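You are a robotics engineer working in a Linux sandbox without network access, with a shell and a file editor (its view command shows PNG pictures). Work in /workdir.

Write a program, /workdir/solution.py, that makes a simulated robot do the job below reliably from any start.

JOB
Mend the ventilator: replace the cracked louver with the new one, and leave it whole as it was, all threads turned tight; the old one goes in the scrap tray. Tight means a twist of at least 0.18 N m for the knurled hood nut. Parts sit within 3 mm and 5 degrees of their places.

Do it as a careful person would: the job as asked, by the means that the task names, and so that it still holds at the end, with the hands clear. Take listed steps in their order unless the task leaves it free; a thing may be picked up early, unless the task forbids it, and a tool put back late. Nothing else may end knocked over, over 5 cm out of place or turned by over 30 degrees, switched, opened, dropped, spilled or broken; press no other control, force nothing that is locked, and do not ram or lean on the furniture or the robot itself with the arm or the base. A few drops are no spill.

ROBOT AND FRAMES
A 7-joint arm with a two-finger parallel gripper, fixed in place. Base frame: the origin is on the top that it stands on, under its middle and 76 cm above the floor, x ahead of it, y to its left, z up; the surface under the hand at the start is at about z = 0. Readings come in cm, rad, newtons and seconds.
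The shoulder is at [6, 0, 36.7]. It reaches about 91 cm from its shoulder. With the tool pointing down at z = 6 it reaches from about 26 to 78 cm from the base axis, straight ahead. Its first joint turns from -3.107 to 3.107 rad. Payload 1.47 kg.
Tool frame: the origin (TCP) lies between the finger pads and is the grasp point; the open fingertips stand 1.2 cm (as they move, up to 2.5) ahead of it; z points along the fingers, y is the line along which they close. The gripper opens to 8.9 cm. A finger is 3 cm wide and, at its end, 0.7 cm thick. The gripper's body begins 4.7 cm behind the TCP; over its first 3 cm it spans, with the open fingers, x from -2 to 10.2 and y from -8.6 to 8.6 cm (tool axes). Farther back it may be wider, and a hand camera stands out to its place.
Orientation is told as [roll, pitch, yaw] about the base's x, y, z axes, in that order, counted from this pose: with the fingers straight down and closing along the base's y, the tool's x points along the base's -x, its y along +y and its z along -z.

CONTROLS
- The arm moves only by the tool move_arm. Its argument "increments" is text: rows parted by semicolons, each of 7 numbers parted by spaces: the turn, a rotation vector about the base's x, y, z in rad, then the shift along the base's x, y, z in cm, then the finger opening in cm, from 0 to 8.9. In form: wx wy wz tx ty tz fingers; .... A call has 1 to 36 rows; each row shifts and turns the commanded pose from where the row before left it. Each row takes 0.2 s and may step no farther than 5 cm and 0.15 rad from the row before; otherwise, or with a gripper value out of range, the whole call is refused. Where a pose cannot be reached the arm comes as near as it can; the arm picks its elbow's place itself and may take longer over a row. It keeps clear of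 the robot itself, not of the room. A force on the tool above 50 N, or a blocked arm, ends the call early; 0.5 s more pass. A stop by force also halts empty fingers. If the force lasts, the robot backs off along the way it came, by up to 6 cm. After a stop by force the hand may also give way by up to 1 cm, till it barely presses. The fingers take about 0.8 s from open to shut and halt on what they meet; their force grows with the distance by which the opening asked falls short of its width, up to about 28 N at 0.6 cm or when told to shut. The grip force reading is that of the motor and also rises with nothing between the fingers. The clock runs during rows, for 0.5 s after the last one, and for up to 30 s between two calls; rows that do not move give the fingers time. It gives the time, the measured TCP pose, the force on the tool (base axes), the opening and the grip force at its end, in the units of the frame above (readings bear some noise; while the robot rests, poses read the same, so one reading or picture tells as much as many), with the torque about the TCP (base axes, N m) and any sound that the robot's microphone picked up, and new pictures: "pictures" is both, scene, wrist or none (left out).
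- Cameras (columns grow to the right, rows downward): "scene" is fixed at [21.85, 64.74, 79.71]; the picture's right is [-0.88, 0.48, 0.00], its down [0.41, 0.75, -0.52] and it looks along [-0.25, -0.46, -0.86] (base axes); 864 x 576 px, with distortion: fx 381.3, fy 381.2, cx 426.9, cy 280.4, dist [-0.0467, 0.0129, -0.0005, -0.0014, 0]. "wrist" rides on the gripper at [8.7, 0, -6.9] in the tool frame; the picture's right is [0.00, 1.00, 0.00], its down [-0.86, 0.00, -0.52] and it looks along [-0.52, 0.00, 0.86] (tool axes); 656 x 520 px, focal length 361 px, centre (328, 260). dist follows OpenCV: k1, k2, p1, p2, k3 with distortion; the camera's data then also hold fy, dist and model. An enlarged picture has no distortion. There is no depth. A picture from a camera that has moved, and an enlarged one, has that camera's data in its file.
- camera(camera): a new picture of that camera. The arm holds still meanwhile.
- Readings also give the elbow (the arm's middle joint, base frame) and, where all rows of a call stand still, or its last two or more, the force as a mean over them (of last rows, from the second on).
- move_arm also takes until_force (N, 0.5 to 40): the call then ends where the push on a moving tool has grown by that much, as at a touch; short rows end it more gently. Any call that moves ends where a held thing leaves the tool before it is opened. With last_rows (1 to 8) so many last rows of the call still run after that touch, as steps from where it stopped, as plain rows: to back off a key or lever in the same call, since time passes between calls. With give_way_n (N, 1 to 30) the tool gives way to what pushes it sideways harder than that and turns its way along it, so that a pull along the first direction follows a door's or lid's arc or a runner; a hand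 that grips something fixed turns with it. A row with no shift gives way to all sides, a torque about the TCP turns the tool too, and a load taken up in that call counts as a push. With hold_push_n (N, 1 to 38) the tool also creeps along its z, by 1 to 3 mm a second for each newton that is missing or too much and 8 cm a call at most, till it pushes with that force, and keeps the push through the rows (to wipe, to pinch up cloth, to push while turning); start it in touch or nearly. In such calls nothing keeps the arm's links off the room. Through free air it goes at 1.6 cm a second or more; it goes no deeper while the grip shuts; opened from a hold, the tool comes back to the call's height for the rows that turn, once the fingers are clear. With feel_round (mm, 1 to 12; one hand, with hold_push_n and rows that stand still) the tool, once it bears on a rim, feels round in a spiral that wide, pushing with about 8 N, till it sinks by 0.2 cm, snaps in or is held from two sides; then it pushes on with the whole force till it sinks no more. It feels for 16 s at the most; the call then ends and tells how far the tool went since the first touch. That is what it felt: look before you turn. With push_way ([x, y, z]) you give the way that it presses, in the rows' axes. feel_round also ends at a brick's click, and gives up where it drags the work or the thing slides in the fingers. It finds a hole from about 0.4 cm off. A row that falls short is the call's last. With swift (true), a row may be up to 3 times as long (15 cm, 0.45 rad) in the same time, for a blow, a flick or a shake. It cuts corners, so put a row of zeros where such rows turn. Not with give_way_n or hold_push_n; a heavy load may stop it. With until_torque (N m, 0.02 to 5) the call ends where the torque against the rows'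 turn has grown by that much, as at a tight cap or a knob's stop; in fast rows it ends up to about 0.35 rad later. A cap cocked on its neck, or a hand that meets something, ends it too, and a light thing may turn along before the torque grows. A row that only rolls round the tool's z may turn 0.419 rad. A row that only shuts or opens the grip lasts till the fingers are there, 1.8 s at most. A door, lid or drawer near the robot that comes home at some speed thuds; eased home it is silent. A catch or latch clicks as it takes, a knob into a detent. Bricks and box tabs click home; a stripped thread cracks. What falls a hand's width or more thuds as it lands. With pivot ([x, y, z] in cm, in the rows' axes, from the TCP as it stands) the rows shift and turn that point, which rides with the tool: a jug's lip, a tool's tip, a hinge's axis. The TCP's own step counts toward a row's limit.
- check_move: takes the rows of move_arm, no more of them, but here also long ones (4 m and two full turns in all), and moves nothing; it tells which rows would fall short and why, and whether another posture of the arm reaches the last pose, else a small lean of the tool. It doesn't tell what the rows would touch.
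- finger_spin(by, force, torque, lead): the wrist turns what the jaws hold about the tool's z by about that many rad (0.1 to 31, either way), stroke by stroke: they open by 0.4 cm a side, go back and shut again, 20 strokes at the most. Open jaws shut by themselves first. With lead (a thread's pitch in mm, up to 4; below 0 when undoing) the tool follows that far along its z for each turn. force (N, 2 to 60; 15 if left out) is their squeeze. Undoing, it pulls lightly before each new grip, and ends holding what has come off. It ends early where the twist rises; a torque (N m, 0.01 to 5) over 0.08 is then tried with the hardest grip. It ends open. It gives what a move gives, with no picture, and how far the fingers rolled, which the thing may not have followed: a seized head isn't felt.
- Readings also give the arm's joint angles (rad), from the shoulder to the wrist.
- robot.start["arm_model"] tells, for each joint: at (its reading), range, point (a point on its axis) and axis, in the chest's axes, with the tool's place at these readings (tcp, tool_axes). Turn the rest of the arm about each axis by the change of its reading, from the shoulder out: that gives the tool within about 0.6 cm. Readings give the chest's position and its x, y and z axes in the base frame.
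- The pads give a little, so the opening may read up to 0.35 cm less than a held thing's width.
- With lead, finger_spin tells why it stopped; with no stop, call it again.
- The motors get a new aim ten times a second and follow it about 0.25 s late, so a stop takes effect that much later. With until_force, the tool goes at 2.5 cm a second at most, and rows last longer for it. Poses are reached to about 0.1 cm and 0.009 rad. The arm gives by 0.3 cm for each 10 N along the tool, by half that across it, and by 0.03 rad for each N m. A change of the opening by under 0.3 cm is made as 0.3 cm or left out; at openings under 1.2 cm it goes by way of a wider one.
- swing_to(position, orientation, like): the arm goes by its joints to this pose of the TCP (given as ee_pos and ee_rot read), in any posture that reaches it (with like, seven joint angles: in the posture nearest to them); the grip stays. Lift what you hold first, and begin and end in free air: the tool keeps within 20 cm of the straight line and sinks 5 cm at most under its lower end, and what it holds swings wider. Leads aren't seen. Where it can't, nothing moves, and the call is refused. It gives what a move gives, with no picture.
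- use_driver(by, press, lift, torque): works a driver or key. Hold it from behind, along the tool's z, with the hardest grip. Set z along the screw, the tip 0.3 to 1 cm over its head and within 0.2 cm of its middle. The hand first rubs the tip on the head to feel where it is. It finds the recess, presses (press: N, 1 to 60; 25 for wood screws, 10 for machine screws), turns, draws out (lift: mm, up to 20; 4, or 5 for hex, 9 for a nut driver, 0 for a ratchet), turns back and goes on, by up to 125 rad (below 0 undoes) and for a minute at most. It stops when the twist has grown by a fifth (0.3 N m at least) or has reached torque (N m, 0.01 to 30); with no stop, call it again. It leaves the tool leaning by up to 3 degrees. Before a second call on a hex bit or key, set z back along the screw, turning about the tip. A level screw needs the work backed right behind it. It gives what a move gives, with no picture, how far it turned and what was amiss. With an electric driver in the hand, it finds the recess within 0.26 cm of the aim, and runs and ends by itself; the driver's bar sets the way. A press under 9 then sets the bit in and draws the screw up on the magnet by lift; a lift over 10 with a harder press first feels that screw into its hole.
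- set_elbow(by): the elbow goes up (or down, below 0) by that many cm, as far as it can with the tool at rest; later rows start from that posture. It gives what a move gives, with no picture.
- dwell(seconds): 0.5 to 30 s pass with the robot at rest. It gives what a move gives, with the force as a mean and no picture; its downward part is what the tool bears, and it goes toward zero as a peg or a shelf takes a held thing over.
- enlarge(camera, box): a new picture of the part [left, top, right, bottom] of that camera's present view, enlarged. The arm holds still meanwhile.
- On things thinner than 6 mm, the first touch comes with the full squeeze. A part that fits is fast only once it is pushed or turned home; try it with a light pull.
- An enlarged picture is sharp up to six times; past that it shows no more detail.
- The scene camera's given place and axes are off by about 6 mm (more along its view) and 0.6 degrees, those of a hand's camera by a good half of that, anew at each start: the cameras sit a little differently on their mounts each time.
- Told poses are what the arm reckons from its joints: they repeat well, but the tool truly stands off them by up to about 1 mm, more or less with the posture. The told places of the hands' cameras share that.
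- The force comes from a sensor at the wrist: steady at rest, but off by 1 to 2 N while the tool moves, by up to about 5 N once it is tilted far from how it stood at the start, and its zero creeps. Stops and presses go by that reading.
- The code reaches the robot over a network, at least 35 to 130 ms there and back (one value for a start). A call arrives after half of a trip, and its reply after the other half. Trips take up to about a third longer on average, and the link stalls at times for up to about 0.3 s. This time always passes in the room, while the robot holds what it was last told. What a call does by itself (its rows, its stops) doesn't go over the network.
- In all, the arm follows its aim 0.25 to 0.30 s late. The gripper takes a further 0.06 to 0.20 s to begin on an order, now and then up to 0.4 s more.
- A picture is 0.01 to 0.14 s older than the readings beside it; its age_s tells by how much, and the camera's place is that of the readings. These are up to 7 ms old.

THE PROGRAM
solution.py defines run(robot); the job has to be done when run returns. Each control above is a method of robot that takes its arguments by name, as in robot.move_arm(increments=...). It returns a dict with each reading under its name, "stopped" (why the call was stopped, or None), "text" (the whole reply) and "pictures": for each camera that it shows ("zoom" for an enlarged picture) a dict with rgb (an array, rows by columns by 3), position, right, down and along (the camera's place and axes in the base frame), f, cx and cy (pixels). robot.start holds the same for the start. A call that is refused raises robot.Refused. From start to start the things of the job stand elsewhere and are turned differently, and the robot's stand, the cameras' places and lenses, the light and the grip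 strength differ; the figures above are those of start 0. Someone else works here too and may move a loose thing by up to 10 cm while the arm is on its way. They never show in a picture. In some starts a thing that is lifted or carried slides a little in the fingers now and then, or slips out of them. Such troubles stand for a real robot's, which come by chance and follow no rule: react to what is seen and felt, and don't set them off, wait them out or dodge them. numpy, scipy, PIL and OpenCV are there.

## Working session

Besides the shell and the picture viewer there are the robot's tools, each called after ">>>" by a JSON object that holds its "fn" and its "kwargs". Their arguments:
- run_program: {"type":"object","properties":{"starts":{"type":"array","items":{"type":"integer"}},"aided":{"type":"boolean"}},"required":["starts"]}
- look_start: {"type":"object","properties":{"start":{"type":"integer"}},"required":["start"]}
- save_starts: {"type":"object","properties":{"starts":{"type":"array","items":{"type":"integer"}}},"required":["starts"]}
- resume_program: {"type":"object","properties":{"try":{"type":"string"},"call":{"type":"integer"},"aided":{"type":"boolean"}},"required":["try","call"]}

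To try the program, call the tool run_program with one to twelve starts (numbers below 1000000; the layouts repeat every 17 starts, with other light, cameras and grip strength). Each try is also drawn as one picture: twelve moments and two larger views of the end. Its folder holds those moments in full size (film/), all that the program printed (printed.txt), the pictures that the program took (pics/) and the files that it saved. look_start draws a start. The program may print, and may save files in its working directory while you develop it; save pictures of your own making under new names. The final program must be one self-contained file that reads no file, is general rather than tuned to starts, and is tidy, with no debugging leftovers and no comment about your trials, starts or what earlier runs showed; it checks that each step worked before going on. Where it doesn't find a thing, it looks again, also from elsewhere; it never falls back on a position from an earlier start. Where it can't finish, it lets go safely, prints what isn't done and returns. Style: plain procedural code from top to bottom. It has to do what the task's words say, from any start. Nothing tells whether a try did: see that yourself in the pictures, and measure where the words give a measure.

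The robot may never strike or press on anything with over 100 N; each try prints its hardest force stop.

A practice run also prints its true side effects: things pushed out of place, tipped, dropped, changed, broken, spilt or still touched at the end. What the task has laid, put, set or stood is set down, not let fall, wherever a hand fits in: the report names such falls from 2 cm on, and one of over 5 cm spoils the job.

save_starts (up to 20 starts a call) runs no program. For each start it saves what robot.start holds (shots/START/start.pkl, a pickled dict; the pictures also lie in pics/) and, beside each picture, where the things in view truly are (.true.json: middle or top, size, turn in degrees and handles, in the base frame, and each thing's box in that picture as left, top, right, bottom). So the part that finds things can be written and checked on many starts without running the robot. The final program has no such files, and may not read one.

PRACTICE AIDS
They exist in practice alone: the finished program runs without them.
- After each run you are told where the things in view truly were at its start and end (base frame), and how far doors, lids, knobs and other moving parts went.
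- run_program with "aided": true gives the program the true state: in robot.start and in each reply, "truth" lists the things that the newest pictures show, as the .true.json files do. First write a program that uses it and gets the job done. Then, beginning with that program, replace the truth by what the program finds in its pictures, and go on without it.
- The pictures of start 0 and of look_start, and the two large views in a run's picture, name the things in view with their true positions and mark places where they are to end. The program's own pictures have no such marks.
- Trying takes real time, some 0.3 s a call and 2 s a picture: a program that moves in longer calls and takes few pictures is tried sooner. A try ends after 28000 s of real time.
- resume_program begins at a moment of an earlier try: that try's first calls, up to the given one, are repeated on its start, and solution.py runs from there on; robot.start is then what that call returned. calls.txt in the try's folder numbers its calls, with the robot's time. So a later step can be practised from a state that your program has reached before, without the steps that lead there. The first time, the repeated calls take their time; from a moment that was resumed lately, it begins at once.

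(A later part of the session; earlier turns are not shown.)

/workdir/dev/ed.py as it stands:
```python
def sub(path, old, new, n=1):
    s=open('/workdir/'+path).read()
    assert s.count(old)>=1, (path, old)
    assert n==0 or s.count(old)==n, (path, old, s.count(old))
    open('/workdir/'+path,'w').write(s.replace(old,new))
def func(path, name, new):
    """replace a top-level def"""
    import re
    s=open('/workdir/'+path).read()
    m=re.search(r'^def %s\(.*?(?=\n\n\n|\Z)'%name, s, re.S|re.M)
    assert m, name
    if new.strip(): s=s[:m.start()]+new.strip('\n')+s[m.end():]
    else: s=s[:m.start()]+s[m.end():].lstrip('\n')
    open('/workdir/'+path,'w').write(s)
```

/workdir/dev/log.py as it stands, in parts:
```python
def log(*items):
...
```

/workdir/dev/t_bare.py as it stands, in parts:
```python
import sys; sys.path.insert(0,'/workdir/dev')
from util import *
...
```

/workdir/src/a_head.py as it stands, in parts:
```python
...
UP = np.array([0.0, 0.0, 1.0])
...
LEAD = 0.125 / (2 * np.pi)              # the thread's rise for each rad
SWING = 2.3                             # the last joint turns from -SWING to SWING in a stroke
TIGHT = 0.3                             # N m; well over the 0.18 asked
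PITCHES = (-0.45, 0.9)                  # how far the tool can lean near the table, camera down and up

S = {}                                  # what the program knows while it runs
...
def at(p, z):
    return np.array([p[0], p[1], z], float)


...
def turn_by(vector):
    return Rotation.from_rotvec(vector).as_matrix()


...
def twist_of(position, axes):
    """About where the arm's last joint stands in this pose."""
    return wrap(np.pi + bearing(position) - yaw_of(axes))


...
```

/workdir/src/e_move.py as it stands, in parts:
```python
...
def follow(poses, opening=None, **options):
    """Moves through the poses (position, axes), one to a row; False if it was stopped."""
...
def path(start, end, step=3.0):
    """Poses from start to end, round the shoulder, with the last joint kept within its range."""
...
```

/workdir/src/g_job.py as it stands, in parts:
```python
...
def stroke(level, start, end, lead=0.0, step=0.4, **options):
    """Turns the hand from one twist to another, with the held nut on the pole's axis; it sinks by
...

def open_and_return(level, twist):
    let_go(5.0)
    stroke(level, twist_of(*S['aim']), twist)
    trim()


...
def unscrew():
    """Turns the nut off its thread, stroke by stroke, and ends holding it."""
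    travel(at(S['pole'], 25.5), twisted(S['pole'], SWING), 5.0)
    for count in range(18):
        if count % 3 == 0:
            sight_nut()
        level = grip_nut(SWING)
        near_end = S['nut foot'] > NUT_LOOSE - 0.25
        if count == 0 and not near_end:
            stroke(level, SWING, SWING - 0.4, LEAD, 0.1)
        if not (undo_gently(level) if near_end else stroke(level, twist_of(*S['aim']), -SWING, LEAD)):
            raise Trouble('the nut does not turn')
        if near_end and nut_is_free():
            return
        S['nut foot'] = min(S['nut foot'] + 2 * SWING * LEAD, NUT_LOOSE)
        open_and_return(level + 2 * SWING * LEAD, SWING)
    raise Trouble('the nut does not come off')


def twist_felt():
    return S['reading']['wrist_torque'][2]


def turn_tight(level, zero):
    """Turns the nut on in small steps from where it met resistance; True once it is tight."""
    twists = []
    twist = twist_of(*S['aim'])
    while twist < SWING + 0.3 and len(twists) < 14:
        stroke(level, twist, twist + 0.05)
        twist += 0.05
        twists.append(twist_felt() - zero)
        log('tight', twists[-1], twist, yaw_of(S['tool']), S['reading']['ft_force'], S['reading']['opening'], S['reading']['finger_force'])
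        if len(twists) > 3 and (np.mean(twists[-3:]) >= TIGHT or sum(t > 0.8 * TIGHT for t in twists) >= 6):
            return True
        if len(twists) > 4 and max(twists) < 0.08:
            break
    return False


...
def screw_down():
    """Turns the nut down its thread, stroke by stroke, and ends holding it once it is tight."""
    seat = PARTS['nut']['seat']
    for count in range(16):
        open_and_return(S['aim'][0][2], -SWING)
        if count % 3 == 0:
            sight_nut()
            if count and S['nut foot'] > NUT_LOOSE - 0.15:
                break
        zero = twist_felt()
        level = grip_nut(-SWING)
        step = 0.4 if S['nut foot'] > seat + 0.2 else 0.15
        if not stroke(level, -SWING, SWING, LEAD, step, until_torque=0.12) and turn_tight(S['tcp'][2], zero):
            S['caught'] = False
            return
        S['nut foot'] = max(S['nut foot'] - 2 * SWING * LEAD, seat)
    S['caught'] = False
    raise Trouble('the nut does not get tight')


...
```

>>> {"fn": "resume_program", "kwargs": {"try": "032_start122", "call": 221, "aided": true}}

```text
start 122: the program ran to its end; ended at 472 s after 29 calls; force stops 0; side effects: wj hood nut is still touched; picture: runs/034_start122/film.png
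truly, at the start (base frame, cm): cover pole middle [45.0, 25.2, 9.9], turned -126.0 degrees; louver middle [25.8, 17.6, 1.7], turned -16.0 degrees; rain hood middle [45.0, 25.2, 16.9], turned -126.0 degrees; knurled hood nut middle [45.0, 25.2, 19.7], turned -126.0 degrees; cracked louver middle [45.0, 25.2, 14.2], turned -126.0 degrees; scrap tray top [61.9, 35.0, 0.4], turned -135.0 degrees; cover pole leaflet middle [32.5, -16.7, 13.3], turned -141.0 degrees
truly, at the end (base frame, cm): cover pole middle [45.0, 25.2, 9.9], turned -126.0 degrees; louver middle [45.1, 25.2, 14.2], turned -2.0 degrees; rain hood middle [45.1, 25.2, 16.9], turned -138.0 degrees; knurled hood nut middle [45.0, 25.2, 19.7], turned 58.0 degrees; cracked louver middle [61.7, 35.0, 2.1], turned -170.0 degrees; scrap tray top [61.9, 35.0, 0.4], turned -135.0 degrees; scrap tray middle [61.9, 35.0, 1.4], turned -135.0 degrees
start z 21.36 F [0.3, -0.1, -0.3] T -0.12 op 3.37 stopped in row 9: [([45.0, 25.2, 9.9], -126.0, 0), ([45.0, 25.2, 19.7], 80.0, 0)]
on z 21.36 F [-1.6, -1.7, 4.2] T 0.18 op 3.37  [([45.0, 25.2, 9.9], -126.0, 0), ([45.0, 25.2, 19.7], 78.0, 0)]
on z 21.32 F [-3.3, -3.1, 6.4] T 0.18 op 3.37  [([45.0, 25.2, 9.9], -126.0, 0), ([45.0, 25.2, 19.7], 78.0, 0)]
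on z 21.28 F [-2.1, -1.7, 3.5] T 0.18 op 3.31  [([45.0, 25.2, 9.9], -126.0, 0), ([45.0, 25.2, 19.7], 78.0, 0)]
on z 21.26 F [-3.2, -2.7, 6.8] T 0.19 op 3.31  [([45.0, 25.2, 9.9], -126.0, 0), ([45.0, 25.2, 19.7], 77.0, 0)]
on z 21.26 F [-3.4, -2.6, 6.5] T 0.3 op 3.31  [([45.0, 25.2, 9.9], -126.0, 0), ([45.0, 25.2, 19.7], 75.0, 0)]
on z 21.25 F [-2.8, -2.7, 5.9] T 0.29 op 3.31  [([45.0, 25.2, 9.9], -126.0, 0), ([45.0, 25.2, 19.7], 73.0, 0)]
on z 21.25 F [-1.2, -1.3, 4.5] T 0.33 op 3.28  [([45.0, 25.2, 9.9], -126.0, 0), ([45.0, 25.2, 19.7], 70.0, 0)]
on z 21.24 F [-1.1, -0.7, 4.6] T 0.44 op 3.28  [([45.0, 25.2, 9.9], -126.0, 0), ([45.0, 25.2, 19.7], 68.0, 0)]
on z 21.23 F [-0.9, -1.1, 5.1] T 0.49 op 3.28  [([45.0, 25.2, 9.9], -126.0, 0), ([45.0, 25.2, 19.7], 67.0, 0)]
on z 21.21 F [-1.6, -1.3, 6.6] T 0.54 op 3.28  [([45.0, 25.2, 9.9], -126.0, 0), ([45.0, 25.2, 19.7], 65.0, 0)]
on z 21.2 F [-1.3, -1.5, 4.8] T 0.57 op 3.28  [([45.0, 25.2, 9.9], -126.0, 0), ([45.0, 25.2, 19.7], 62.0, 0)]
on z 21.2 F [-2.0, -1.7, 6.7] T 0.61 op 3.31  [([45.0, 25.2, 9.9], -126.0, 0), ([45.0, 25.2, 19.7], 61.0, 0)]
on z 21.19 F [-1.3, -1.2, 5.1] T 0.68 op 3.31  [([45.0, 25.2, 9.9], -126.0, 0), ([45.0, 25.2, 19.7], 59.0, 0)]
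on z 21.17 F [-1.2, -0.6, 5.7] T 0.43 op 3.37  [([45.0, 25.2, 9.9], -126.0, 0), ([45.0, 25.2, 19.7], 58.0, 0)]
clock: 472.0
ee_pos: [45.1, 25.37, 21.17]
ee_rot: [0.004, 0.004, -1.967]
ft_force: [-1.2, -0.6, 5.7]
wrist_torque: [-0.02, 0.01, 0.43]
opening: 3.37
finger_force: 28.1
joint angles: [0.258, 0.152, 0.323, 2.224, -0.07, 0.77, -0.548]
elbow: [14.59, 4.0, 64.9]
joints allow a turn about the tool's z of: [3.665, -2.618]
chest position: [0.0, -0.02, 36.7]
chest axes: [[1.0, 0.0, 0.0001], [0.0, 1.0, 0.0001], [-0.0001, -0.0001, 1.0]]
Stopped: experiment over. Not done: take the nut off; take the hood off; put the cracked louver in the scrap tray; put the new louver on; put the hood on; screw the nut on tight.
```

```bash
cd /workdir && cat > /tmp/e2.py <<'EOF'
import sys; sys.path.insert(0,'/workdir/dev')
from ed import *
sub('src/g_job.py', '''def open_and_return(level, twist):''', '''def pressed_turn(by):
    """Turns the held nut on a little, or off below 0, under a light push that keeps the pole from
    turning along."""
    position, axes = S['aim']
    count = int(np.ceil(abs(by) / 0.06))
    follow([(position, turn_by(-UP * by * (k + 1) / count) @ axes) for k in range(count)], hold_push_n=5)
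    S['aim'] = at(position, S['tcp'][2] - GIVE * S['reading']['ft_force'][2]), S['aim'][1]


def open_and_return(level, twist):''')
sub('src/g_job.py', '''            stroke(level, SWING, SWING - 0.4, LEAD, 0.1)
''', '''            pressed_turn(-0.6)
            log('loosened', twist_felt(), S['reading']['ft_force'], S['tcp'][2] - level)
''')
func('src/g_job.py', 'turn_tight', '''
def turn_tight(zero):
    """Turns the nut on in small steps from where it met resistance; True once it is tight."""
    twists = []
    while twist_of(*S['aim']) < SWING + 0.3 and len(twists) < 12:
        pressed_turn(0.05)
        twists.append(twist_felt() - zero)
        log('tight', twists[-1], twist_of(*S['aim']), S['tcp'][2], S['reading']['ft_force'], S['reading']['opening'], S['reading']['finger_force'])
        if len(twists) > 2 and (np.mean(twists[-3:]) >= TIGHT or sum(t > 0.8 * TIGHT for t in twists) >= 6):
            return True
        if len(twists) > 4 and max(twists) < 0.08:
            break
    return False
''')
sub('src/g_job.py', "turn_tight(S['tcp'][2], zero)", "turn_tight(zero)")
sub('src/a_head.py', '''PITCHES =''', '''GIVE = 0.03                             # how far the arm gives along the tool for each N
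PITCHES =''')
EOF
python3 /tmp/e2.py && python3 dev/build.py dev/log.py && python3 -c "import solution"
```

```text
(no output)
```

>>> {"fn": "run_program", "kwargs": {"starts": [122,125,126,127,128,129,130,131,132,133,134,135]}}

```text
start 122: the program ran to its end; ended at 476 s after 242 calls; force stops 0; side effects: none; picture: runs/035_start122/film.png
truly, at the start (base frame, cm): cover pole middle [45.0, 25.2, 9.9], turned -126.0 degrees; louver middle [25.8, 17.6, 1.7], turned -16.0 degrees; rain hood middle [45.0, 25.2, 16.9], turned -126.0 degrees; knurled hood nut middle [45.0, 25.2, 19.7], turned -126.0 degrees; cracked louver middle [45.0, 25.2, 14.2], turned -126.0 degrees; scrap tray top [61.9, 35.0, 0.4], turned -135.0 degrees; cover pole leaflet middle [32.5, -16.7, 13.3], turned -141.0 degrees
truly, at the end (base frame, cm): cover pole middle [45.1, 25.2, 9.9], turned -126.0 degrees; louver middle [45.2, 25.2, 14.2], turned -3.0 degrees; rain hood middle [45.1, 25.2, 16.9], turned -138.0 degrees; knurled hood nut middle [45.1, 25.2, 19.7], turned 63.0 degrees; cracked louver middle [62.0, 35.0, 2.1], turned -177.0 degrees; scrap tray top [61.9, 35.0, 0.4], turned -135.0 degrees; scrap tray middle [61.9, 35.0, 1.4], turned -135.0 degrees
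The ventilator is mended.

start 125: the program ran to its end; ended at 570 s after 211 calls; force stops 0; side effects: none; picture: runs/035_start125/film.png
truly, at the start (base frame, cm): cover pole middle [48.2, 26.2, 9.9], turned -139.0 degrees; louver middle [32.4, 35.8, 1.7], turned 49.0 degrees; rain hood middle [48.2, 26.2, 16.9], turned -139.0 degrees; knurled hood nut middle [48.2, 26.2, 19.7], turned -139.0 degrees; cracked louver middle [48.2, 26.2, 14.2], turned -139.0 degrees; scrap tray top [58.3, 38.5, 0.4], turned -135.0 degrees; cover pole leaflet middle [35.9, -7.4, 13.3], turned -121.0 degrees
truly, at the end (base frame, cm): cover pole middle [48.2, 26.2, 9.9], turned -139.0 degrees; louver middle [32.4, 35.8, 1.7], turned 49.0 degrees; rain hood middle [48.1, 26.2, 16.9], turned -139.0 degrees; knurled hood nut middle [56.7, 45.7, 1.7], turned -138.0 degrees; scrap tray top [58.4, 38.5, 0.4], turned -135.0 degrees; scrap tray middle [58.4, 38.5, 1.4], turned -135.0 degrees
Trying again: the nut left the fingers
Trying again: there is no room for the hand at the nut
Trying again: there is no room for the hand at the nut
Trying again: there is no room for the hand at the nut
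Trying again: there is no room for the hand at the nut
Trying again: there is no room for the hand at the nut
Trying again: there is no room for the hand at the nut
Trying again: there is no room for the hand at the nut
Trying again: there is no room for the hand at the nut
Trying again: there is no room for the hand at the nut
Stopped: the nut could not be brought to its place. Not done: take the nut off; take the hood off; put the cracked louver in the scrap tray; put the new louver on; put the hood on; screw the nut on tight.

start 126: the program ran to its end; ended at 428 s after 216 calls; force stops 0; side effects: none; picture: runs/035_start126/film.png
truly, at the start (base frame, cm): cover pole middle [54.5, -7.8, 9.9], turned 164.0 degrees; louver middle [59.2, -29.3, 1.7], turned -30.0 degrees; rain hood middle [54.5, -7.8, 16.9], turned 164.0 degrees; knurled hood nut middle [54.5, -7.8, 19.7], turned 164.0 degrees; cracked louver middle [54.5, -7.8, 14.2], turned 164.0 degrees; scrap tray top [73.5, -19.0, 0.4], turned -180.0 degrees
truly, at the end (base frame, cm): cover pole middle [54.6, -7.8, 9.9], turned 164.0 degrees; louver middle [54.5, -7.8, 14.2], turned -11.0 degrees; rain hood middle [54.6, -7.8, 16.9], turned 164.0 degrees; knurled hood nut middle [54.6, -7.8, 19.7], turned 7.0 degrees; cracked louver middle [73.4, -18.9, 2.1], turned 117.0 degrees; scrap tray top [73.5, -19.0, 0.4], turned -180.0 degrees; scrap tray middle [73.5, -19.0, 1.4], turned -180.0 degrees
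The ventilator is mended.

start 127: the program ran to its end; ended at 445 s after 218 calls; force stops 0; side effects: none; picture: runs/035_start127/film.png
truly, at the start (base frame, cm): cover pole middle [9.4, 50.1, 9.9], turned -99.0 degrees; louver middle [22.7, 47.7, 1.7], turned -22.0 degrees; rain hood middle [9.4, 50.1, 16.9], turned -99.0 degrees; knurled hood nut middle [9.4, 50.1, 19.7], turned -99.0 degrees; scrap tray top [14.0, 68.5, 0.4], turned -90.0 degrees; cover pole leaflet middle [33.8, 15.7, 13.3], turned -77.0 degrees
truly, at the end (base frame, cm): cover pole middle [9.4, 50.2, 9.9], turned -99.0 degrees; rain hood middle [9.4, 50.2, 16.9], turned -106.0 degrees; knurled hood nut middle [9.4, 50.2, 19.7], turned -164.0 degrees; cracked louver middle [13.7, 68.5, 2.1], turned -160.0 degrees; scrap tray top [14.0, 68.5, 0.4], turned -90.0 degrees; scrap tray middle [14.0, 68.5, 1.4], turned -90.0 degrees
Trying again: the hood is not where it was
The ventilator is mended.

start 128: the program ran to its end; ended at 434 s after 212 calls; force stops 0; side effects: none; picture: runs/035_start128/film.png
truly, at the start (base frame, cm): cover pole middle [45.7, 23.2, 9.9], turned -110.0 degrees; louver middle [23.8, 35.0, 1.7], turned -109.0 degrees; rain hood middle [45.7, 23.2, 16.9], turned -110.0 degrees; knurled hood nut middle [45.7, 23.2, 19.7], turned -110.0 degrees; cracked louver middle [45.7, 23.2, 14.2], turned -110.0 degrees; scrap tray top [54.8, 42.1, 0.4], turned -135.0 degrees; cover pole leaflet middle [31.6, -17.4, 13.3], turned -128.0 degrees
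truly, at the end (base frame, cm): cover pole middle [45.7, 23.2, 9.9], turned -110.0 degrees; rain hood middle [45.7, 23.2, 16.9], turned -167.0 degrees; knurled hood nut middle [45.7, 23.2, 19.7], turned 150.0 degrees; cracked louver middle [55.0, 41.9, 2.1], turned -38.0 degrees; scrap tray top [54.8, 42.1, 0.4], turned -135.0 degrees; scrap tray middle [54.8, 42.1, 1.4], turned -135.0 degrees
The ventilator is mended.

start 129: the program ran to its end; ended at 1405 s after 1001 calls; force stops 0; side effects: none; picture: runs/035_start129/film.png
truly, at the start (base frame, cm): cover pole middle [52.3, -17.8, 9.9], turned 179.0 degrees; louver middle [48.8, 10.4, 1.7], turned 41.0 degrees; rain hood middle [52.3, -17.8, 16.9], turned 179.0 degrees; knurled hood nut middle [52.3, -17.8, 19.7], turned 179.0 degrees; cracked louver middle [52.3, -17.8, 14.2], turned 179.0 degrees; scrap tray top [68.5, -14.0, 0.4], turned -180.0 degrees; cover pole leaflet middle [20.6, -27.2, 13.3], turned -166.0 degrees
truly, at the end (base frame, cm): cover pole middle [52.4, -17.7, 9.9], turned 179.0 degrees; louver middle [52.0, -36.0, 1.7], turned -42.0 degrees; rain hood middle [62.0, 4.0, 1.6], turned 158.0 degrees; knurled hood nut middle [44.0, -2.0, 1.2], turned -84.0 degrees; cracked louver middle [68.5, -14.0, 2.1], turned 132.0 degrees; scrap tray top [68.5, -14.0, 0.4], turned -180.0 degrees; blue canvas swatch middle [51.2, -53.5, 1.5], turned 90.0 degrees; teal canvas swatch middle [59.7, -53.5, 1.5], turned 90.0 degrees; swatch rest middle [55.5, -53.5, 0.7], turned 90.0 degrees; grey canvas swatch middle [42.7, -53.5, 1.5], turned 90.0 degrees; scrap tray middle [68.5, -14.0, 1.4], turned -180.0 degrees; cover pole leaflet middle [20.6, -27.2,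 13.3], turned -166.0 degrees
Trying again: the new louver cannot be gripped square
Trying again: the new louver cannot be gripped square
Trying again: the new louver cannot be gripped square
Trying again: the new louver cannot be gripped square
Trying again: the new louver cannot be gripped square
Trying again: the new louver cannot be gripped square
Trying again: the new louver cannot be gripped square
Trying again: the new louver cannot be gripped square
Trying again: the new louver cannot be gripped square
Trying again: the new louver cannot be gripped square
Stopped: the new louver could not be brought to its place. Not done: put the new louver on; put the hood on; screw the nut on tight.

start 130: the program ran to its end; ended at 474 s after 227 calls; force stops 0; side effects: none; picture: runs/035_start130/film.png
truly, at the start (base frame, cm): cover pole middle [53.2, 16.3, 9.9], turned -120.0 degrees; louver middle [27.0, 21.9, 1.7], turned -7.0 degrees; rain hood middle [53.2, 16.3, 16.9], turned -120.0 degrees; knurled hood nut middle [53.2, 16.3, 19.7], turned -120.0 degrees; cracked louver middle [53.2, 16.3, 14.2], turned -120.0 degrees; scrap tray top [61.9, 35.0, 0.4], turned -135.0 degrees
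truly, at the end (base frame, cm): cover pole middle [53.2, 16.4, 9.9], turned -121.0 degrees; louver middle [53.2, 16.5, 14.2], turned -1.0 degrees; rain hood middle [53.2, 16.5, 16.9], turned -132.0 degrees; knurled hood nut middle [53.2, 16.4, 19.7], turned 115.0 degrees; cracked louver middle [61.7, 35.2, 2.1], turned -157.0 degrees; scrap tray top [61.9, 35.0, 0.4], turned -135.0 degrees; scrap tray middle [61.9, 35.0, 1.4], turned -135.0 degrees
Trying again: the nut is not where it was
The ventilator is mended.

start 131: the program ran to its end; ended at 675 s after 338 calls; force stops 0; side effects: none; picture: runs/035_start131/film.png
truly, at the start (base frame, cm): cover pole middle [49.3, 21.9, 9.9], turned -120.0 degrees; louver middle [28.1, 21.6, 1.7], turned -66.0 degrees; rain hood middle [49.3, 21.9, 16.9], turned -120.0 degrees; knurled hood nut middle [49.3, 21.9, 19.7], turned -120.0 degrees; cracked louver middle [49.3, 21.9, 14.2], turned -120.0 degrees; scrap tray top [54.8, 42.1, 0.4], turned -135.0 degrees; cover pole leaflet middle [27.1, -13.5, 13.3], turned -146.0 degrees
truly, at the end (base frame, cm): cover pole middle [49.2, 21.9, 9.9], turned -120.0 degrees; louver middle [49.3, 21.9, 14.2], turned -49.0 degrees; rain hood middle [49.3, 21.9, 16.9], turned -95.0 degrees; knurled hood nut middle [49.2, 21.9, 19.7], turned -120.0 degrees; cracked louver middle [54.7, 42.1, 2.1], turned -157.0 degrees; scrap tray top [54.8, 42.1, 0.4], turned -135.0 degrees; scrap tray middle [54.8, 42.1, 1.4], turned -135.0 degrees
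Trying again: the new louver left the fingers
Trying again: the hood left the fingers
Trying again: the nut left the fingers
The ventilator is mended.

start 132: the program ran to its end; ended at 439 s after 219 calls; force stops 0; side effects: none; picture: runs/035_start132/film.png
truly, at the start (base frame, cm): cover pole middle [44.4, 27.8, 9.9], turned -105.0 degrees; louver middle [24.4, 38.9, 1.7], turned 22.0 degrees; rain hood middle [44.4, 27.8, 16.9], turned -105.0 degrees; knurled hood nut middle [44.4, 27.8, 19.7], turned -105.0 degrees; scrap tray top [58.3, 45.6, 0.4], turned -135.0 degrees; cover pole leaflet middle [33.2, -11.6, 13.3], turned -144.0 degrees; grey canvas swatch middle [68.0, -0.6, 1.5], turned 135.0 degrees; blue canvas swatch middle [74.0, 5.4, 1.5], turned 135.0 degrees; swatch book leaflet middle [73.6, -26.8, 13.3], turned 135.0 degrees
truly, at the end (base frame, cm): cover pole middle [44.5, 27.8, 9.9], turned -105.0 degrees; rain hood middle [44.5, 27.9, 16.9], turned -105.0 degrees; knurled hood nut middle [44.5, 27.8, 19.7], turned 84.0 degrees; cracked louver middle [58.2, 45.7, 2.1], turned -156.0 degrees; scrap tray top [58.3, 45.6, 0.4], turned -135.0 degrees; scrap tray middle [58.3, 45.6, 1.4], turned -135.0 degrees
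The ventilator is mended.

start 133: the program ran to its end; ended at 456 s after 223 calls; force stops 0; side effects: none; picture: runs/035_start133/film.png
truly, at the start (base frame, cm): cover pole middle [45.4, 34.9, 9.9], turned -144.0 degrees; louver middle [31.5, 24.6, 1.7], turned -180.0 degrees; rain hood middle [45.4, 34.9, 16.9], turned -144.0 degrees; knurled hood nut middle [45.4, 34.9, 19.7], turned -144.0 degrees; scrap tray top [58.3, 45.6, 0.4], turned -135.0 degrees; cover pole leaflet middle [38.7, -8.8, 13.3], turned -129.0 degrees; grey canvas swatch middle [68.0, -0.6, 1.5], turned 135.0 degrees
truly, at the end (base frame, cm): cover pole middle [45.4, 34.9, 9.9], turned -144.0 degrees; rain hood middle [45.5, 34.9, 16.9], turned -123.0 degrees; knurled hood nut middle [45.4, 34.9, 19.7], turned 50.0 degrees; cracked louver middle [58.3, 45.7, 2.1], turned 165.0 degrees; scrap tray top [58.3, 45.6, 0.4], turned -135.0 degrees; scrap tray middle [58.3, 45.6, 1.4], turned -135.0 degrees
The ventilator is mended.

start 134: the program ran to its end; ended at 456 s after 216 calls; force stops 0; side effects: none; picture: runs/035_start134/film.png
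truly, at the start (base frame, cm): cover pole middle [41.6, 33.2, 9.9], turned -136.0 degrees; louver middle [23.2, 38.4, 1.7], turned 145.0 degrees; rain hood middle [41.6, 33.2, 16.9], turned -136.0 degrees; knurled hood nut middle [41.6, 33.2, 19.7], turned -136.0 degrees; scrap tray top [58.3, 45.6, 0.4], turned -135.0 degrees; cover pole leaflet middle [36.4, -0.7, 13.3], turned -130.0 degrees
truly, at the end (base frame, cm): cover pole middle [41.6, 33.2, 9.9], turned -136.0 degrees; rain hood middle [41.7, 33.3, 16.9], turned -159.0 degrees; knurled hood nut middle [41.6, 33.2, 19.7], turned 48.0 degrees; cracked louver middle [58.3, 45.7, 2.1], turned 170.0 degrees; scrap tray top [58.3, 45.6, 0.4], turned -135.0 degrees; scrap tray middle [58.3, 45.6, 1.4], turned -135.0 degrees; cover pole leaflet middle [36.4, -0.7, 13.3], turned -130.0 degrees
The ventilator is mended.

start 135: the program ran to its end; ended at 443 s after 214 calls; force stops 0; side effects: none; picture: runs/035_start135/film.png
truly, at the start (base frame, cm): cover pole middle [51.1, 29.5, 9.9], turned -118.0 degrees; louver middle [35.3, 24.3, 1.7], turned -139.0 degrees; rain hood middle [51.1, 29.5, 16.9], turned -118.0 degrees; knurled hood nut middle [51.1, 29.5, 19.7], turned -118.0 degrees; cracked louver middle [51.1, 29.5, 14.2], turned -118.0 degrees; scrap tray top [58.3, 45.6, 0.4], turned -135.0 degrees
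truly, at the end (base frame, cm): cover pole middle [51.1, 29.5, 9.9], turned -118.0 degrees; louver middle [51.1, 29.5, 14.2], turned -157.0 degrees; rain hood middle [51.2, 29.5, 16.9], turned -118.0 degrees; knurled hood nut middle [51.1, 29.5, 19.7], turned 75.0 degrees; cracked louver middle [58.3, 45.7, 2.1], turned -161.0 degrees; scrap tray top [58.3, 45.6, 0.4], turned -135.0 degrees; scrap tray middle [58.3, 45.6, 1.4], turned -135.0 degrees
The ventilator is mended.
```

```bash
cd /workdir && echo == 129 && sed -n '/STEP new louver/,$p' runs/035_start129/log.txt | cut -c1-170 | head -70; echo == 125; cut -c1-260 runs/035_start125/log.txt | sed -n '12,110p'
```

```text
== 129
232 STEP new louver install
238 part new louver 0.74 0.99 [48.83 10.53 0.00] [0.00 0.00 1.00]
245   held? 0.63 0.82 [0.62 0.00 2.73] [-0.30 -0.00 -0.95]
245   held? 0.82 0.79 [0.63 0.00 2.73] [-0.30 -0.00 -0.95]
245 held new louver 0.82 [0.62 0.00 2.73] [-0.30 -0.00 -0.95]
253 park [52.00 -36.00 0.00] True
259 set down new louver 0.11
263 part new louver 0.89 0.90 [51.86 -35.96 0.00] [0.00 0.00 1.00]
265 part new louver 0.87 0.90 [51.87 -35.96 0.00] [0.00 0.00 1.00]
273   held? 0.82 0.82 [0.52 -0.00 2.80] [-0.29 -0.00 -0.96]
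273   held? 0.82 0.80 [0.51 -0.00 2.79] [-0.28 -0.00 -0.96]
273 held new louver 0.82 [0.48 -0.00 2.85] [-0.29 -0.00 -0.96]
275 park [52.00 -36.00 0.00] True
281 set down new louver 0.09
284 part new louver 0.85 0.91 [51.96 -36.04 0.00] [0.00 0.00 1.00]
287 part new louver 0.80 0.95 [51.95 -36.04 0.00] [0.00 0.00 1.00]
294   held? 0.68 0.71 [0.64 -0.00 2.80] [-0.30 -0.00 -0.95]
294   held? 0.68 0.76 [0.65 -0.00 2.79] [-0.30 -0.00 -0.95]
294 held new louver 0.68 [0.59 -0.00 2.84] [-0.30 -0.00 -0.95]
297 park [52.00 -36.00 0.00] True
303 set down new louver 0.07
307 part new louver 0.84 0.93 [51.93 -35.98 0.00] [0.00 0.00 1.00]
309 part new louver 0.84 0.95 [51.95 -35.99 0.00] [0.00 0.00 1.00]
317   held? 0.68 0.79 [0.57 -0.00 2.74] [-0.30 0.00 -0.95]
317   held? 0.79 0.74 [0.58 -0.00 2.70] [-0.29 0.00 -0.96]
317 held new louver 0.79 [0.57 -0.00 2.74] [-0.30 0.00 -0.95]
320 park [52.00 -36.00 0.00] True
326 set down new louver 0.10
330 part new louver 0.84 0.91 [51.91 -36.02 0.00] [0.00 0.00 1.00]
333 part new louver 0.79 0.95 [51.90 -35.99 0.00] [0.00 0.00 1.00]
340   held? 0.69 0.77 [0.63 0.00 2.78] [-0.30 0.00 -0.95]
340   held? 0.77 0.80 [0.63 0.00 2.79] [-0.30 0.00 -0.95]
340 held new louver 0.77 [0.63 0.00 2.78] [-0.30 0.00 -0.95]
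343 park [52.00 -36.00 0.00] True
348 set down new louver 0.10
352 part new louver 0.86 0.92 [51.89 -35.94 0.00] [0.00 0.00 1.00]
352 TROUBLE the new louver cannot be gripped square [53.65 -35.72 7.70] 8.05 
357 part new louver 0.85 0.94 [51.88 -35.93 0.00] [0.00 0.00 1.00]
364   held? 0.73 0.75 [0.55 -0.00 2.77] [-0.30 0.00 -0.95]
364   held? 0.73 0.73 [0.56 -0.00 2.77] [-0.30 0.00 -0.95]
364 held new louver 0.73 [0.50 -0.00 2.81] [-0.30 0.00 -0.95]
367 park [52.00 -36.00 0.00] True
372 set down new louver 0.08
376 part new louver 0.84 0.89 [52.05 -36.06 0.00] [0.00 0.00 1.00]
379 part new louver 0.85 0.95 [52.04 -36.03 0.00] [0.00 0.00 1.00]
386   held? 0.73 0.79 [0.66 0.00 2.73] [-0.30 -0.00 -0.96]
386   held? 0.73 0.78 [0.65 0.00 2.75] [-0.30 -0.00 -0.95]
386 held new louver 0.73 [0.57 0.00 2.80] [-0.30 -0.00 -0.96]
390 park [52.00 -36.00 0.00] True
395 set down new louver 0.08
399 part new louver 0.83 0.90 [51.96 -36.00 0.00] [0.00 0.00 1.00]
401 part new louver 0.87 0.92 [51.95 -36.02 0.00] [0.00 0.00 1.00]
409   held? 0.64 0.76 [0.61 0.00 2.80] [-0.30 -0.00 -0.96]
409   held? 0.76 0.76 [0.62 0.00 2.75] [-0.29 -0.00 -0.96]
409 held new louver 0.76 [0.61 0.00 2.80] [-0.30 -0.00 -0.96]
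412 park [52.00 -36.00 0.00] True
418 set down new louver 0.11
422 part new louver 0.83 0.92 [51.91 -35.98 0.00] [0.00 0.00 1.00]
425 part new louver 0.84 0.95 [51.88 -35.99 0.00] [0.00 0.00 1.00]
432   held? 0.51 0.29 [0.58 0.00 2.39] [-0.30 -0.00 -0.96]
432   held? 0.51 0.68 [0.68 -0.00 2.67] [-0.30 -0.00 -0.96]
432   held? 0.68 0.67 [0.68 -0.00 2.64] [-0.29 -0.00 -0.96]
432 held new louver 0.68 [0.68 -0.00 2.67] [-0.30 -0.00 -0.96]
436 park [52.00 -36.00 0.00] True
442 set down new louver 0.10
446 part new louver 0.87 0.92 [51.91 -36.03 0.00] [0.00 0.00 1.00]
448 part new louver 0.85 0.94 [51.88 -36.00 0.00] [0.00 0.00 1.00]
456   held? 0.69 0.86 [0.61 -0.00 2.75] [-0.29 0.00 -0.96]
456   held? 0.86 0.79 [0.61 -0.00 2.73] [-0.29 0.00 -0.96]
456 held new louver 0.86 [0.61 -0.00 2.75] [-0.29 0.00 -0.96]
== 125
118 on rod nut 0.68 0.95 19.00
130 pull 0.00 [1.30 -0.20 0.00] True
147 pull 0.00 [1.00 -0.80 -0.20] True
165 pull 0.32 [0.00 -0.10 0.70] True
172 pole [48.15 26.22 -0.03 0.01] 0.80
172 on rod nut 0.66 0.93 19.19
184 pull 0.50 [-0.20 0.20 -0.60] False
187   held? 0.77 0.78 [-0.04 -0.00 2.78] [0.00 0.00 -1.00]
187   held? 0.77 0.77 [-0.03 -0.00 2.77] [-0.00 0.00 -1.00]
187 held nut 0.77 [0.00 -0.00 2.74] [0.00 0.00 -1.00]
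192 SOUND heard: thud
192 TROUBLE the nut left the fingers [42.03 44.00 24.22] 0.00 stopped in row 18: the held thing left the tool; the commanded pose is now the measured one
212 spots [[0.90 57.00 45.50 0.00] [0.66 53.00 29.00 0.00] [0.64 43.00 25.50 0.00] [0.53 46.50 32.50 0.00] [0.58 34.00 70.00 0.00] [0.50 45.00 0.50 0.00]]
223   bore 0.89 1.29
223   bore 0.89 1.13
223   bore 0.96 0.66
223   bore 0.71 0.58
223   bore 0.69 0.60
223   bore 0.95 0.53
223   bore 0.94 0.91
223   bore 0.64 0.58
223   bore -0.88 1.38
223   bore -0.89 1.48
223 tumbled nut [[0.49 56.60 45.80 1.70 -0.65 0.76 0.00] [0.39 56.50 45.80 1.70 0.79 -0.61 0.00] [0.38 56.60 45.90 1.70 0.53 -0.85 0.00] [0.37 56.50 45.90 1.70 -0.87 0.49 0.00] [0.31 56.40 46.20 1.70 -0.54 0.46 0.71]]
223   free 0.55 [56.68 45.76 1.84] [-0.63 0.77 0.02]
223   free 0.43 [56.53 45.91 1.96] [0.68 -0.72 -0.14]
223   bore 0.63 1.04
223   bore 0.66 1.15
223   free 0.55 [56.71 45.73 1.81] [0.56 -0.81 0.18]
223   free 0.35 [56.30 45.94 1.77] [-0.78 0.55 0.29]
235   bore 0.93 1.05
235   bore 0.95 1.02
235   bore 0.62 1.01
235   bore 0.86 1.03
235   bore 0.57 1.01
235   bore 0.82 1.03
235   bore 0.62 1.00
235   bore -0.94 1.15
235   bore -0.92 1.14
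235 tumbled nut [[0.28 52.80 30.30 2.90 -0.74 -0.67 0.00] [0.27 52.70 30.30 2.90 -0.73 -0.68 0.00] [0.18 52.30 30.60 2.90 0.04 -0.71 0.71] [0.15 52.90 30.10 2.90 -0.71 -0.04 0.71] [0.14 52.60 30.40 2.90 -0.11 -0.70 0.71]]
235   free 0.40 [51.91 30.35 0.69] [-0.60 -0.66 0.45]
235   free 0.33 [51.73 30.33 0.52] [-0.56 -0.62 0.54]
235   bore 0.66 1.01
235   bore 0.88 1.00
235   bore 0.66 1.02
235   bore 0.88 0.99
235   free 0.22 [52.09 30.78 2.86] [-0.08 -0.61 0.79]
235   bore 0.61 1.03
235   bore 0.64 1.01
235   bore 0.68 1.02
235   bore 0.68 1.01
235   free 0.22 [51.75 30.22 0.90] [-0.47 0.18 0.86]
252 pole [48.16 26.16 -0.04 0.05] 0.85
252 on rod nut 0.30 -0.98 18.21
252 on rod nut 0.25 -0.95 18.08
252 on rod nut 0.30 -0.96 17.86
252 spots [[0.87 56.50 45.50 0.00] [0.55 43.00 29.00 0.00] [0.54 53.50 28.50 0.00] [0.69 37.50 3.50 0.00] [0.53 48.50 20.00 0.00] [0.47 44.50 21.00 0.00] [0.27 54.00 27.50 12.50]]
265   bore 0.96 1.02
265   bore 0.90 0.90
265   bore 0.91 1.03
265   bore 0.85 1.05
265   bore 0.56 0.95
265   bore 0.76 1.00
265   bore 0.83 0.99
265   bore -0.95 1.27
265   bore -0.89 0.81
265 tumbled nut [[0.02 41.50 32.50 1.70 -0.61 -0.36 0.71] [0.00 42.30 31.80 0.90 0.00 0.00 -1.00] [0.00 42.30 32.50 1.40 0.00 0.00 1.00] [0.00 42.80 32.90 1.70 -0.71 0.03 0.71] [0.00 41.70 32.10 1.70 -0.05 0.71 0.71]]
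265   bore 0.82 1.05
265   bore 0.80 1.05
265   free 0.03 [41.54 32.58 1.75] [-0.65 -0.41 0.64]
265   bore -0.97 1.05
265   bore -0.86 0.90
265   bore -0.98 1.05
265   bore -0.83 0.92
265   free 0.00 [42.12 32.11 0.83] [0.13 0.00 -0.99]
265   bore 0.96 1.02
265   bore 0.90 0.89
265   bore 0.96 1.02
265   bore 0.90 0.91
265   free 0.00 [42.31 32.54 1.36] [-0.03 -0.05 1.00]
265   bore 0.92 1.03
265   bore 0.93 1.04
265   bore 0.58 0.90
265   free 0.00 [42.55 33.31 1.53] [-0.62 -0.15 0.77]
275   bore 0.99 1.44
275   bore 0.96 1.22
275   bore 0.60 0.89
275   bore 0.59 1.02
275   bore 0.87 1.07
275   bore 0.79 1.00
275   bore 0.56 1.00
275   bore 0.62 1.03
275   bore 0.82 1.01
275   bore 0.80 1.00
275   bore -0.98 0.55
275   bore -0.96 1.26
275 tumbled nut [[0.16 39.10 4.60 1.70 -0.62 0.35 0.71] [0.09 39.50 5.20 1.70 -0.44 0.90 0.00] [0.05 39.50 5.80 0.90 0.00 0.00 -1.00] [0.00 40.40 6.40 1.40 0.00 0.00 1.00] [0.00 37.20 6.40 1.70 0.70 -0.09 0.71]]
275   bore 0.60 0.82
275   bore 0.59 1.00
```

```bash
cd /workdir && for r in runs/035_*; do echo $r; grep -h "tight\|loosened\|SOUND\|SWING" $r/log.txt | cut -c1-110; done; cat dev/at.py
```

```text
runs/035_start122
49 loosened -0.02 [-1.70 -1.50 4.30] 0.02
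469 tight 0.38 -1.37 21.36 [-2.30 -2.80 4.40] 3.28 27.90
470 tight 0.46 -1.32 21.36 [-1.90 -3.00 4.40] 3.28 28.10
471 tight 0.51 -1.27 21.36 [-2.10 -3.20 5.80] 3.28 27.50
runs/035_start125
50 loosened -0.02 [-2.20 -1.30 3.00] -0.07
192 SOUND heard: thud
runs/035_start126
41 loosened -0.04 [-3.30 1.40 3.80] -0.02
416 tight 0.14 -1.48 21.34 [-2.40 0.20 3.60] 3.36 27.80
417 tight 0.19 -1.43 21.34 [-2.40 0.10 3.70] 3.36 27.10
418 tight 0.27 -1.38 21.34 [-2.50 0.30 3.90] 3.36 27.80
419 tight 0.27 -1.33 21.32 [-3.60 0.20 6.00] 3.36 27.20
420 tight 0.27 -1.28 21.30 [-3.00 -0.20 4.10] 3.36 26.90
420 tight 0.19 -1.23 21.30 [-3.20 0.50 5.70] 3.31 26.00
421 tight 0.33 -1.18 21.29 [-2.20 0.40 4.10] 3.31 25.20
422 tight 0.35 -1.13 21.29 [-2.90 0.20 5.60] 3.31 24.90
423 tight 0.42 -1.08 21.29 [-2.80 0.20 4.20] 3.29 25.40
runs/035_start127
47 loosened -0.02 [0.10 -2.80 6.50] -0.02
437 tight 0.24 -1.22 21.36 [0.10 -3.30 4.20] 3.31 23.50
438 tight 0.18 -1.17 21.36 [0.50 -2.60 3.80] 3.31 23.40
439 tight 0.34 -1.12 21.36 [0.70 -3.90 6.30] 3.31 24.30
440 tight 0.39 -1.07 21.36 [0.40 -2.70 3.70] 3.31 24.40
runs/035_start128
48 loosened -0.02 [-1.90 -2.10 5.10] -0.03
426 tight 0.17 -1.24 21.34 [-1.50 -1.50 4.40] 3.34 27.60
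427 tight 0.28 -1.19 21.34 [-2.10 -1.60 4.30] 3.34 27.80
428 tight 0.31 -1.14 21.34 [-3.00 -2.20 6.40] 3.34 27.40
428 tight 0.36 -1.09 21.32 [-1.60 -1.60 4.00] 3.34 27.50
runs/035_start129
42 loosened -0.03 [-2.10 0.80 4.10] -0.01
runs/035_start130
48 loosened -0.04 [-1.80 0.30 5.30] 0.01
464 tight 0.19 -0.59 21.40 [-2.60 -1.90 5.50] 3.31 28.10
464 tight 0.23 -0.54 21.40 [-2.20 -2.40 5.20] 3.31 28.00
465 tight 0.24 -0.49 21.40 [-1.50 -2.80 4.60] 3.31 27.60
466 tight 0.31 -0.44 21.39 [-1.10 -2.40 3.80] 3.29 27.70
467 tight 0.33 -0.39 21.39 [-1.80 -2.40 4.50] 3.29 27.60
468 tight 0.37 -0.34 21.38 [-3.60 -2.60 7.00] 3.29 27.20
runs/035_start131
43 loosened -0.05 [-2.00 -1.50 4.70] -0.04
354 SOUND heard: thud
433 SOUND heard: thud
667 tight 0.30 -1.43 21.37 [-2.00 -2.10 5.10] 3.28 26.50
668 tight 0.28 -1.38 21.37 [-2.30 -2.50 4.90] 3.28 26.20
669 tight 0.43 -1.33 21.36 [-3.50 -2.60 6.30] 3.28 25.50
runs/035_start132
49 loosened -0.03 [-2.00 -1.10 4.30] 0.03
429 tight 0.12 -1.36 21.36 [-1.70 -1.30 4.40] 3.33 28.40
430 tight 0.20 -1.31 21.35 [-1.20 -0.90 4.20] 3.33 28.20
431 tight 0.20 -1.26 21.35 [-2.40 -2.00 5.00] 3.33 28.00
432 tight 0.31 -1.21 21.35 [-3.00 -2.00 6.40] 3.33 28.30
432 tight 0.35 -1.16 21.35 [-2.20 -1.10 4.80] 3.26 27.90
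433 tight 0.39 -1.11 21.34 [-2.00 -1.10 3.90] 3.26 28.10
runs/035_start133
50 loosened -0.03 [-1.20 -1.60 4.00] -0.03
442 tight 0.21 -1.32 21.32 [-1.90 -2.50 3.20] 3.39 28.00
443 tight 0.27 -1.27 21.32 [-3.30 -3.30 5.10] 3.39 27.90
444 tight 0.27 -1.22 21.27 [-2.00 -2.50 3.20] 3.39 27.60
445 tight 0.23 -1.17 21.23 [-2.70 -3.30 4.60] 3.36 28.00
446 tight 0.19 -1.12 21.22 [-2.60 -2.90 4.40] 3.36 27.60
446 tight 0.13 -1.07 21.19 [-3.60 -2.50 4.90] 3.33 27.60
447 tight 0.32 -1.02 21.19 [-3.10 -3.40 5.10] 3.33 28.40
448 tight 0.33 -0.97 21.19 [-3.10 -3.30 5.20] 3.29 28.20
449 tight 0.38 -0.92 21.18 [-3.90 -2.90 5.30] 3.29 27.60
runs/035_start134
49 loosened -0.02 [-2.60 -1.70 6.50] -0.02
444 tight 0.17 -1.21 21.39 [-1.00 -1.00 2.70] 3.40 27.60
445 tight 0.26 -1.16 21.39 [-2.30 -2.30 5.40] 3.40 27.60
445 tight 0.27 -1.11 21.38 [-1.80 -2.20 5.30] 3.40 27.80
446 tight 0.22 -1.06 21.31 [-0.80 -1.50 3.40] 3.36 28.40
447 tight 0.09 -1.01 21.27 [-1.20 -1.00 4.50] 3.33 27.20
448 tight 0.28 -0.96 21.27 [-0.50 0.50 3.80] 3.33 28.10
449 tight 0.35 -0.91 21.26 [-0.80 0.10 4.60] 3.29 28.00
450 tight 0.40 -0.86 21.26 [-0.70 0.00 4.10] 3.29 27.60
runs/035_start135
47 loosened -0.04 [-2.70 -1.50 5.60] -0.01
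433 tight 0.16 -1.24 21.30 [-1.00 -0.20 3.30] 3.28 27.60
434 tight 0.18 -1.19 21.30 [-1.30 -0.40 5.10] 3.28 28.10
435 tight 0.24 -1.14 21.30 [-1.20 -0.30 5.10] 3.28 28.00
435 tight 0.29 -1.09 21.30 [-1.60 -0.50 5.20] 3.28 27.70
436 tight 0.36 -1.04 21.30 [-2.00 -0.30 5.20] 3.28 28.10
437 tight 0.37 -0.99 21.29 [-1.80 -0.30 5.20] 3.28 27.30
"""at.py run cols width [crop l,t,r,b|full] gamma times..."""
import sys; sys.path.insert(0,'/workdir/dev')
from util import *
run,cols,w,crop,gam=sys.argv[1],int(sys.argv[2]),int(sys.argv[3]),sys.argv[4],float(sys.argv[5]); ims=[]
for t in sys.argv[6:]:
    r=run
    if ':' in t: r,t=t.split(':')
    f=pic_at(r,float(t)); i=cv2.imread(f)
    if crop!='full':
        l,tp,rr,b=map(int,crop.split(',')); i=i[tp:b,l:rr]
    i=((i/255.)**gam*255).astype(np.uint8); i=cv2.resize(i,(w,int(w*i.shape[0]/i.shape[1])),interpolation=cv2.INTER_CUBIC)
    cv2.putText(i,t+' '+os.path.basename(f)[:3],(4,16),0,.55,(0,255,255),1); ims.append(i)
sheet(ims,'/tmp/m.png',cols,w,ims[0].shape[0])
```

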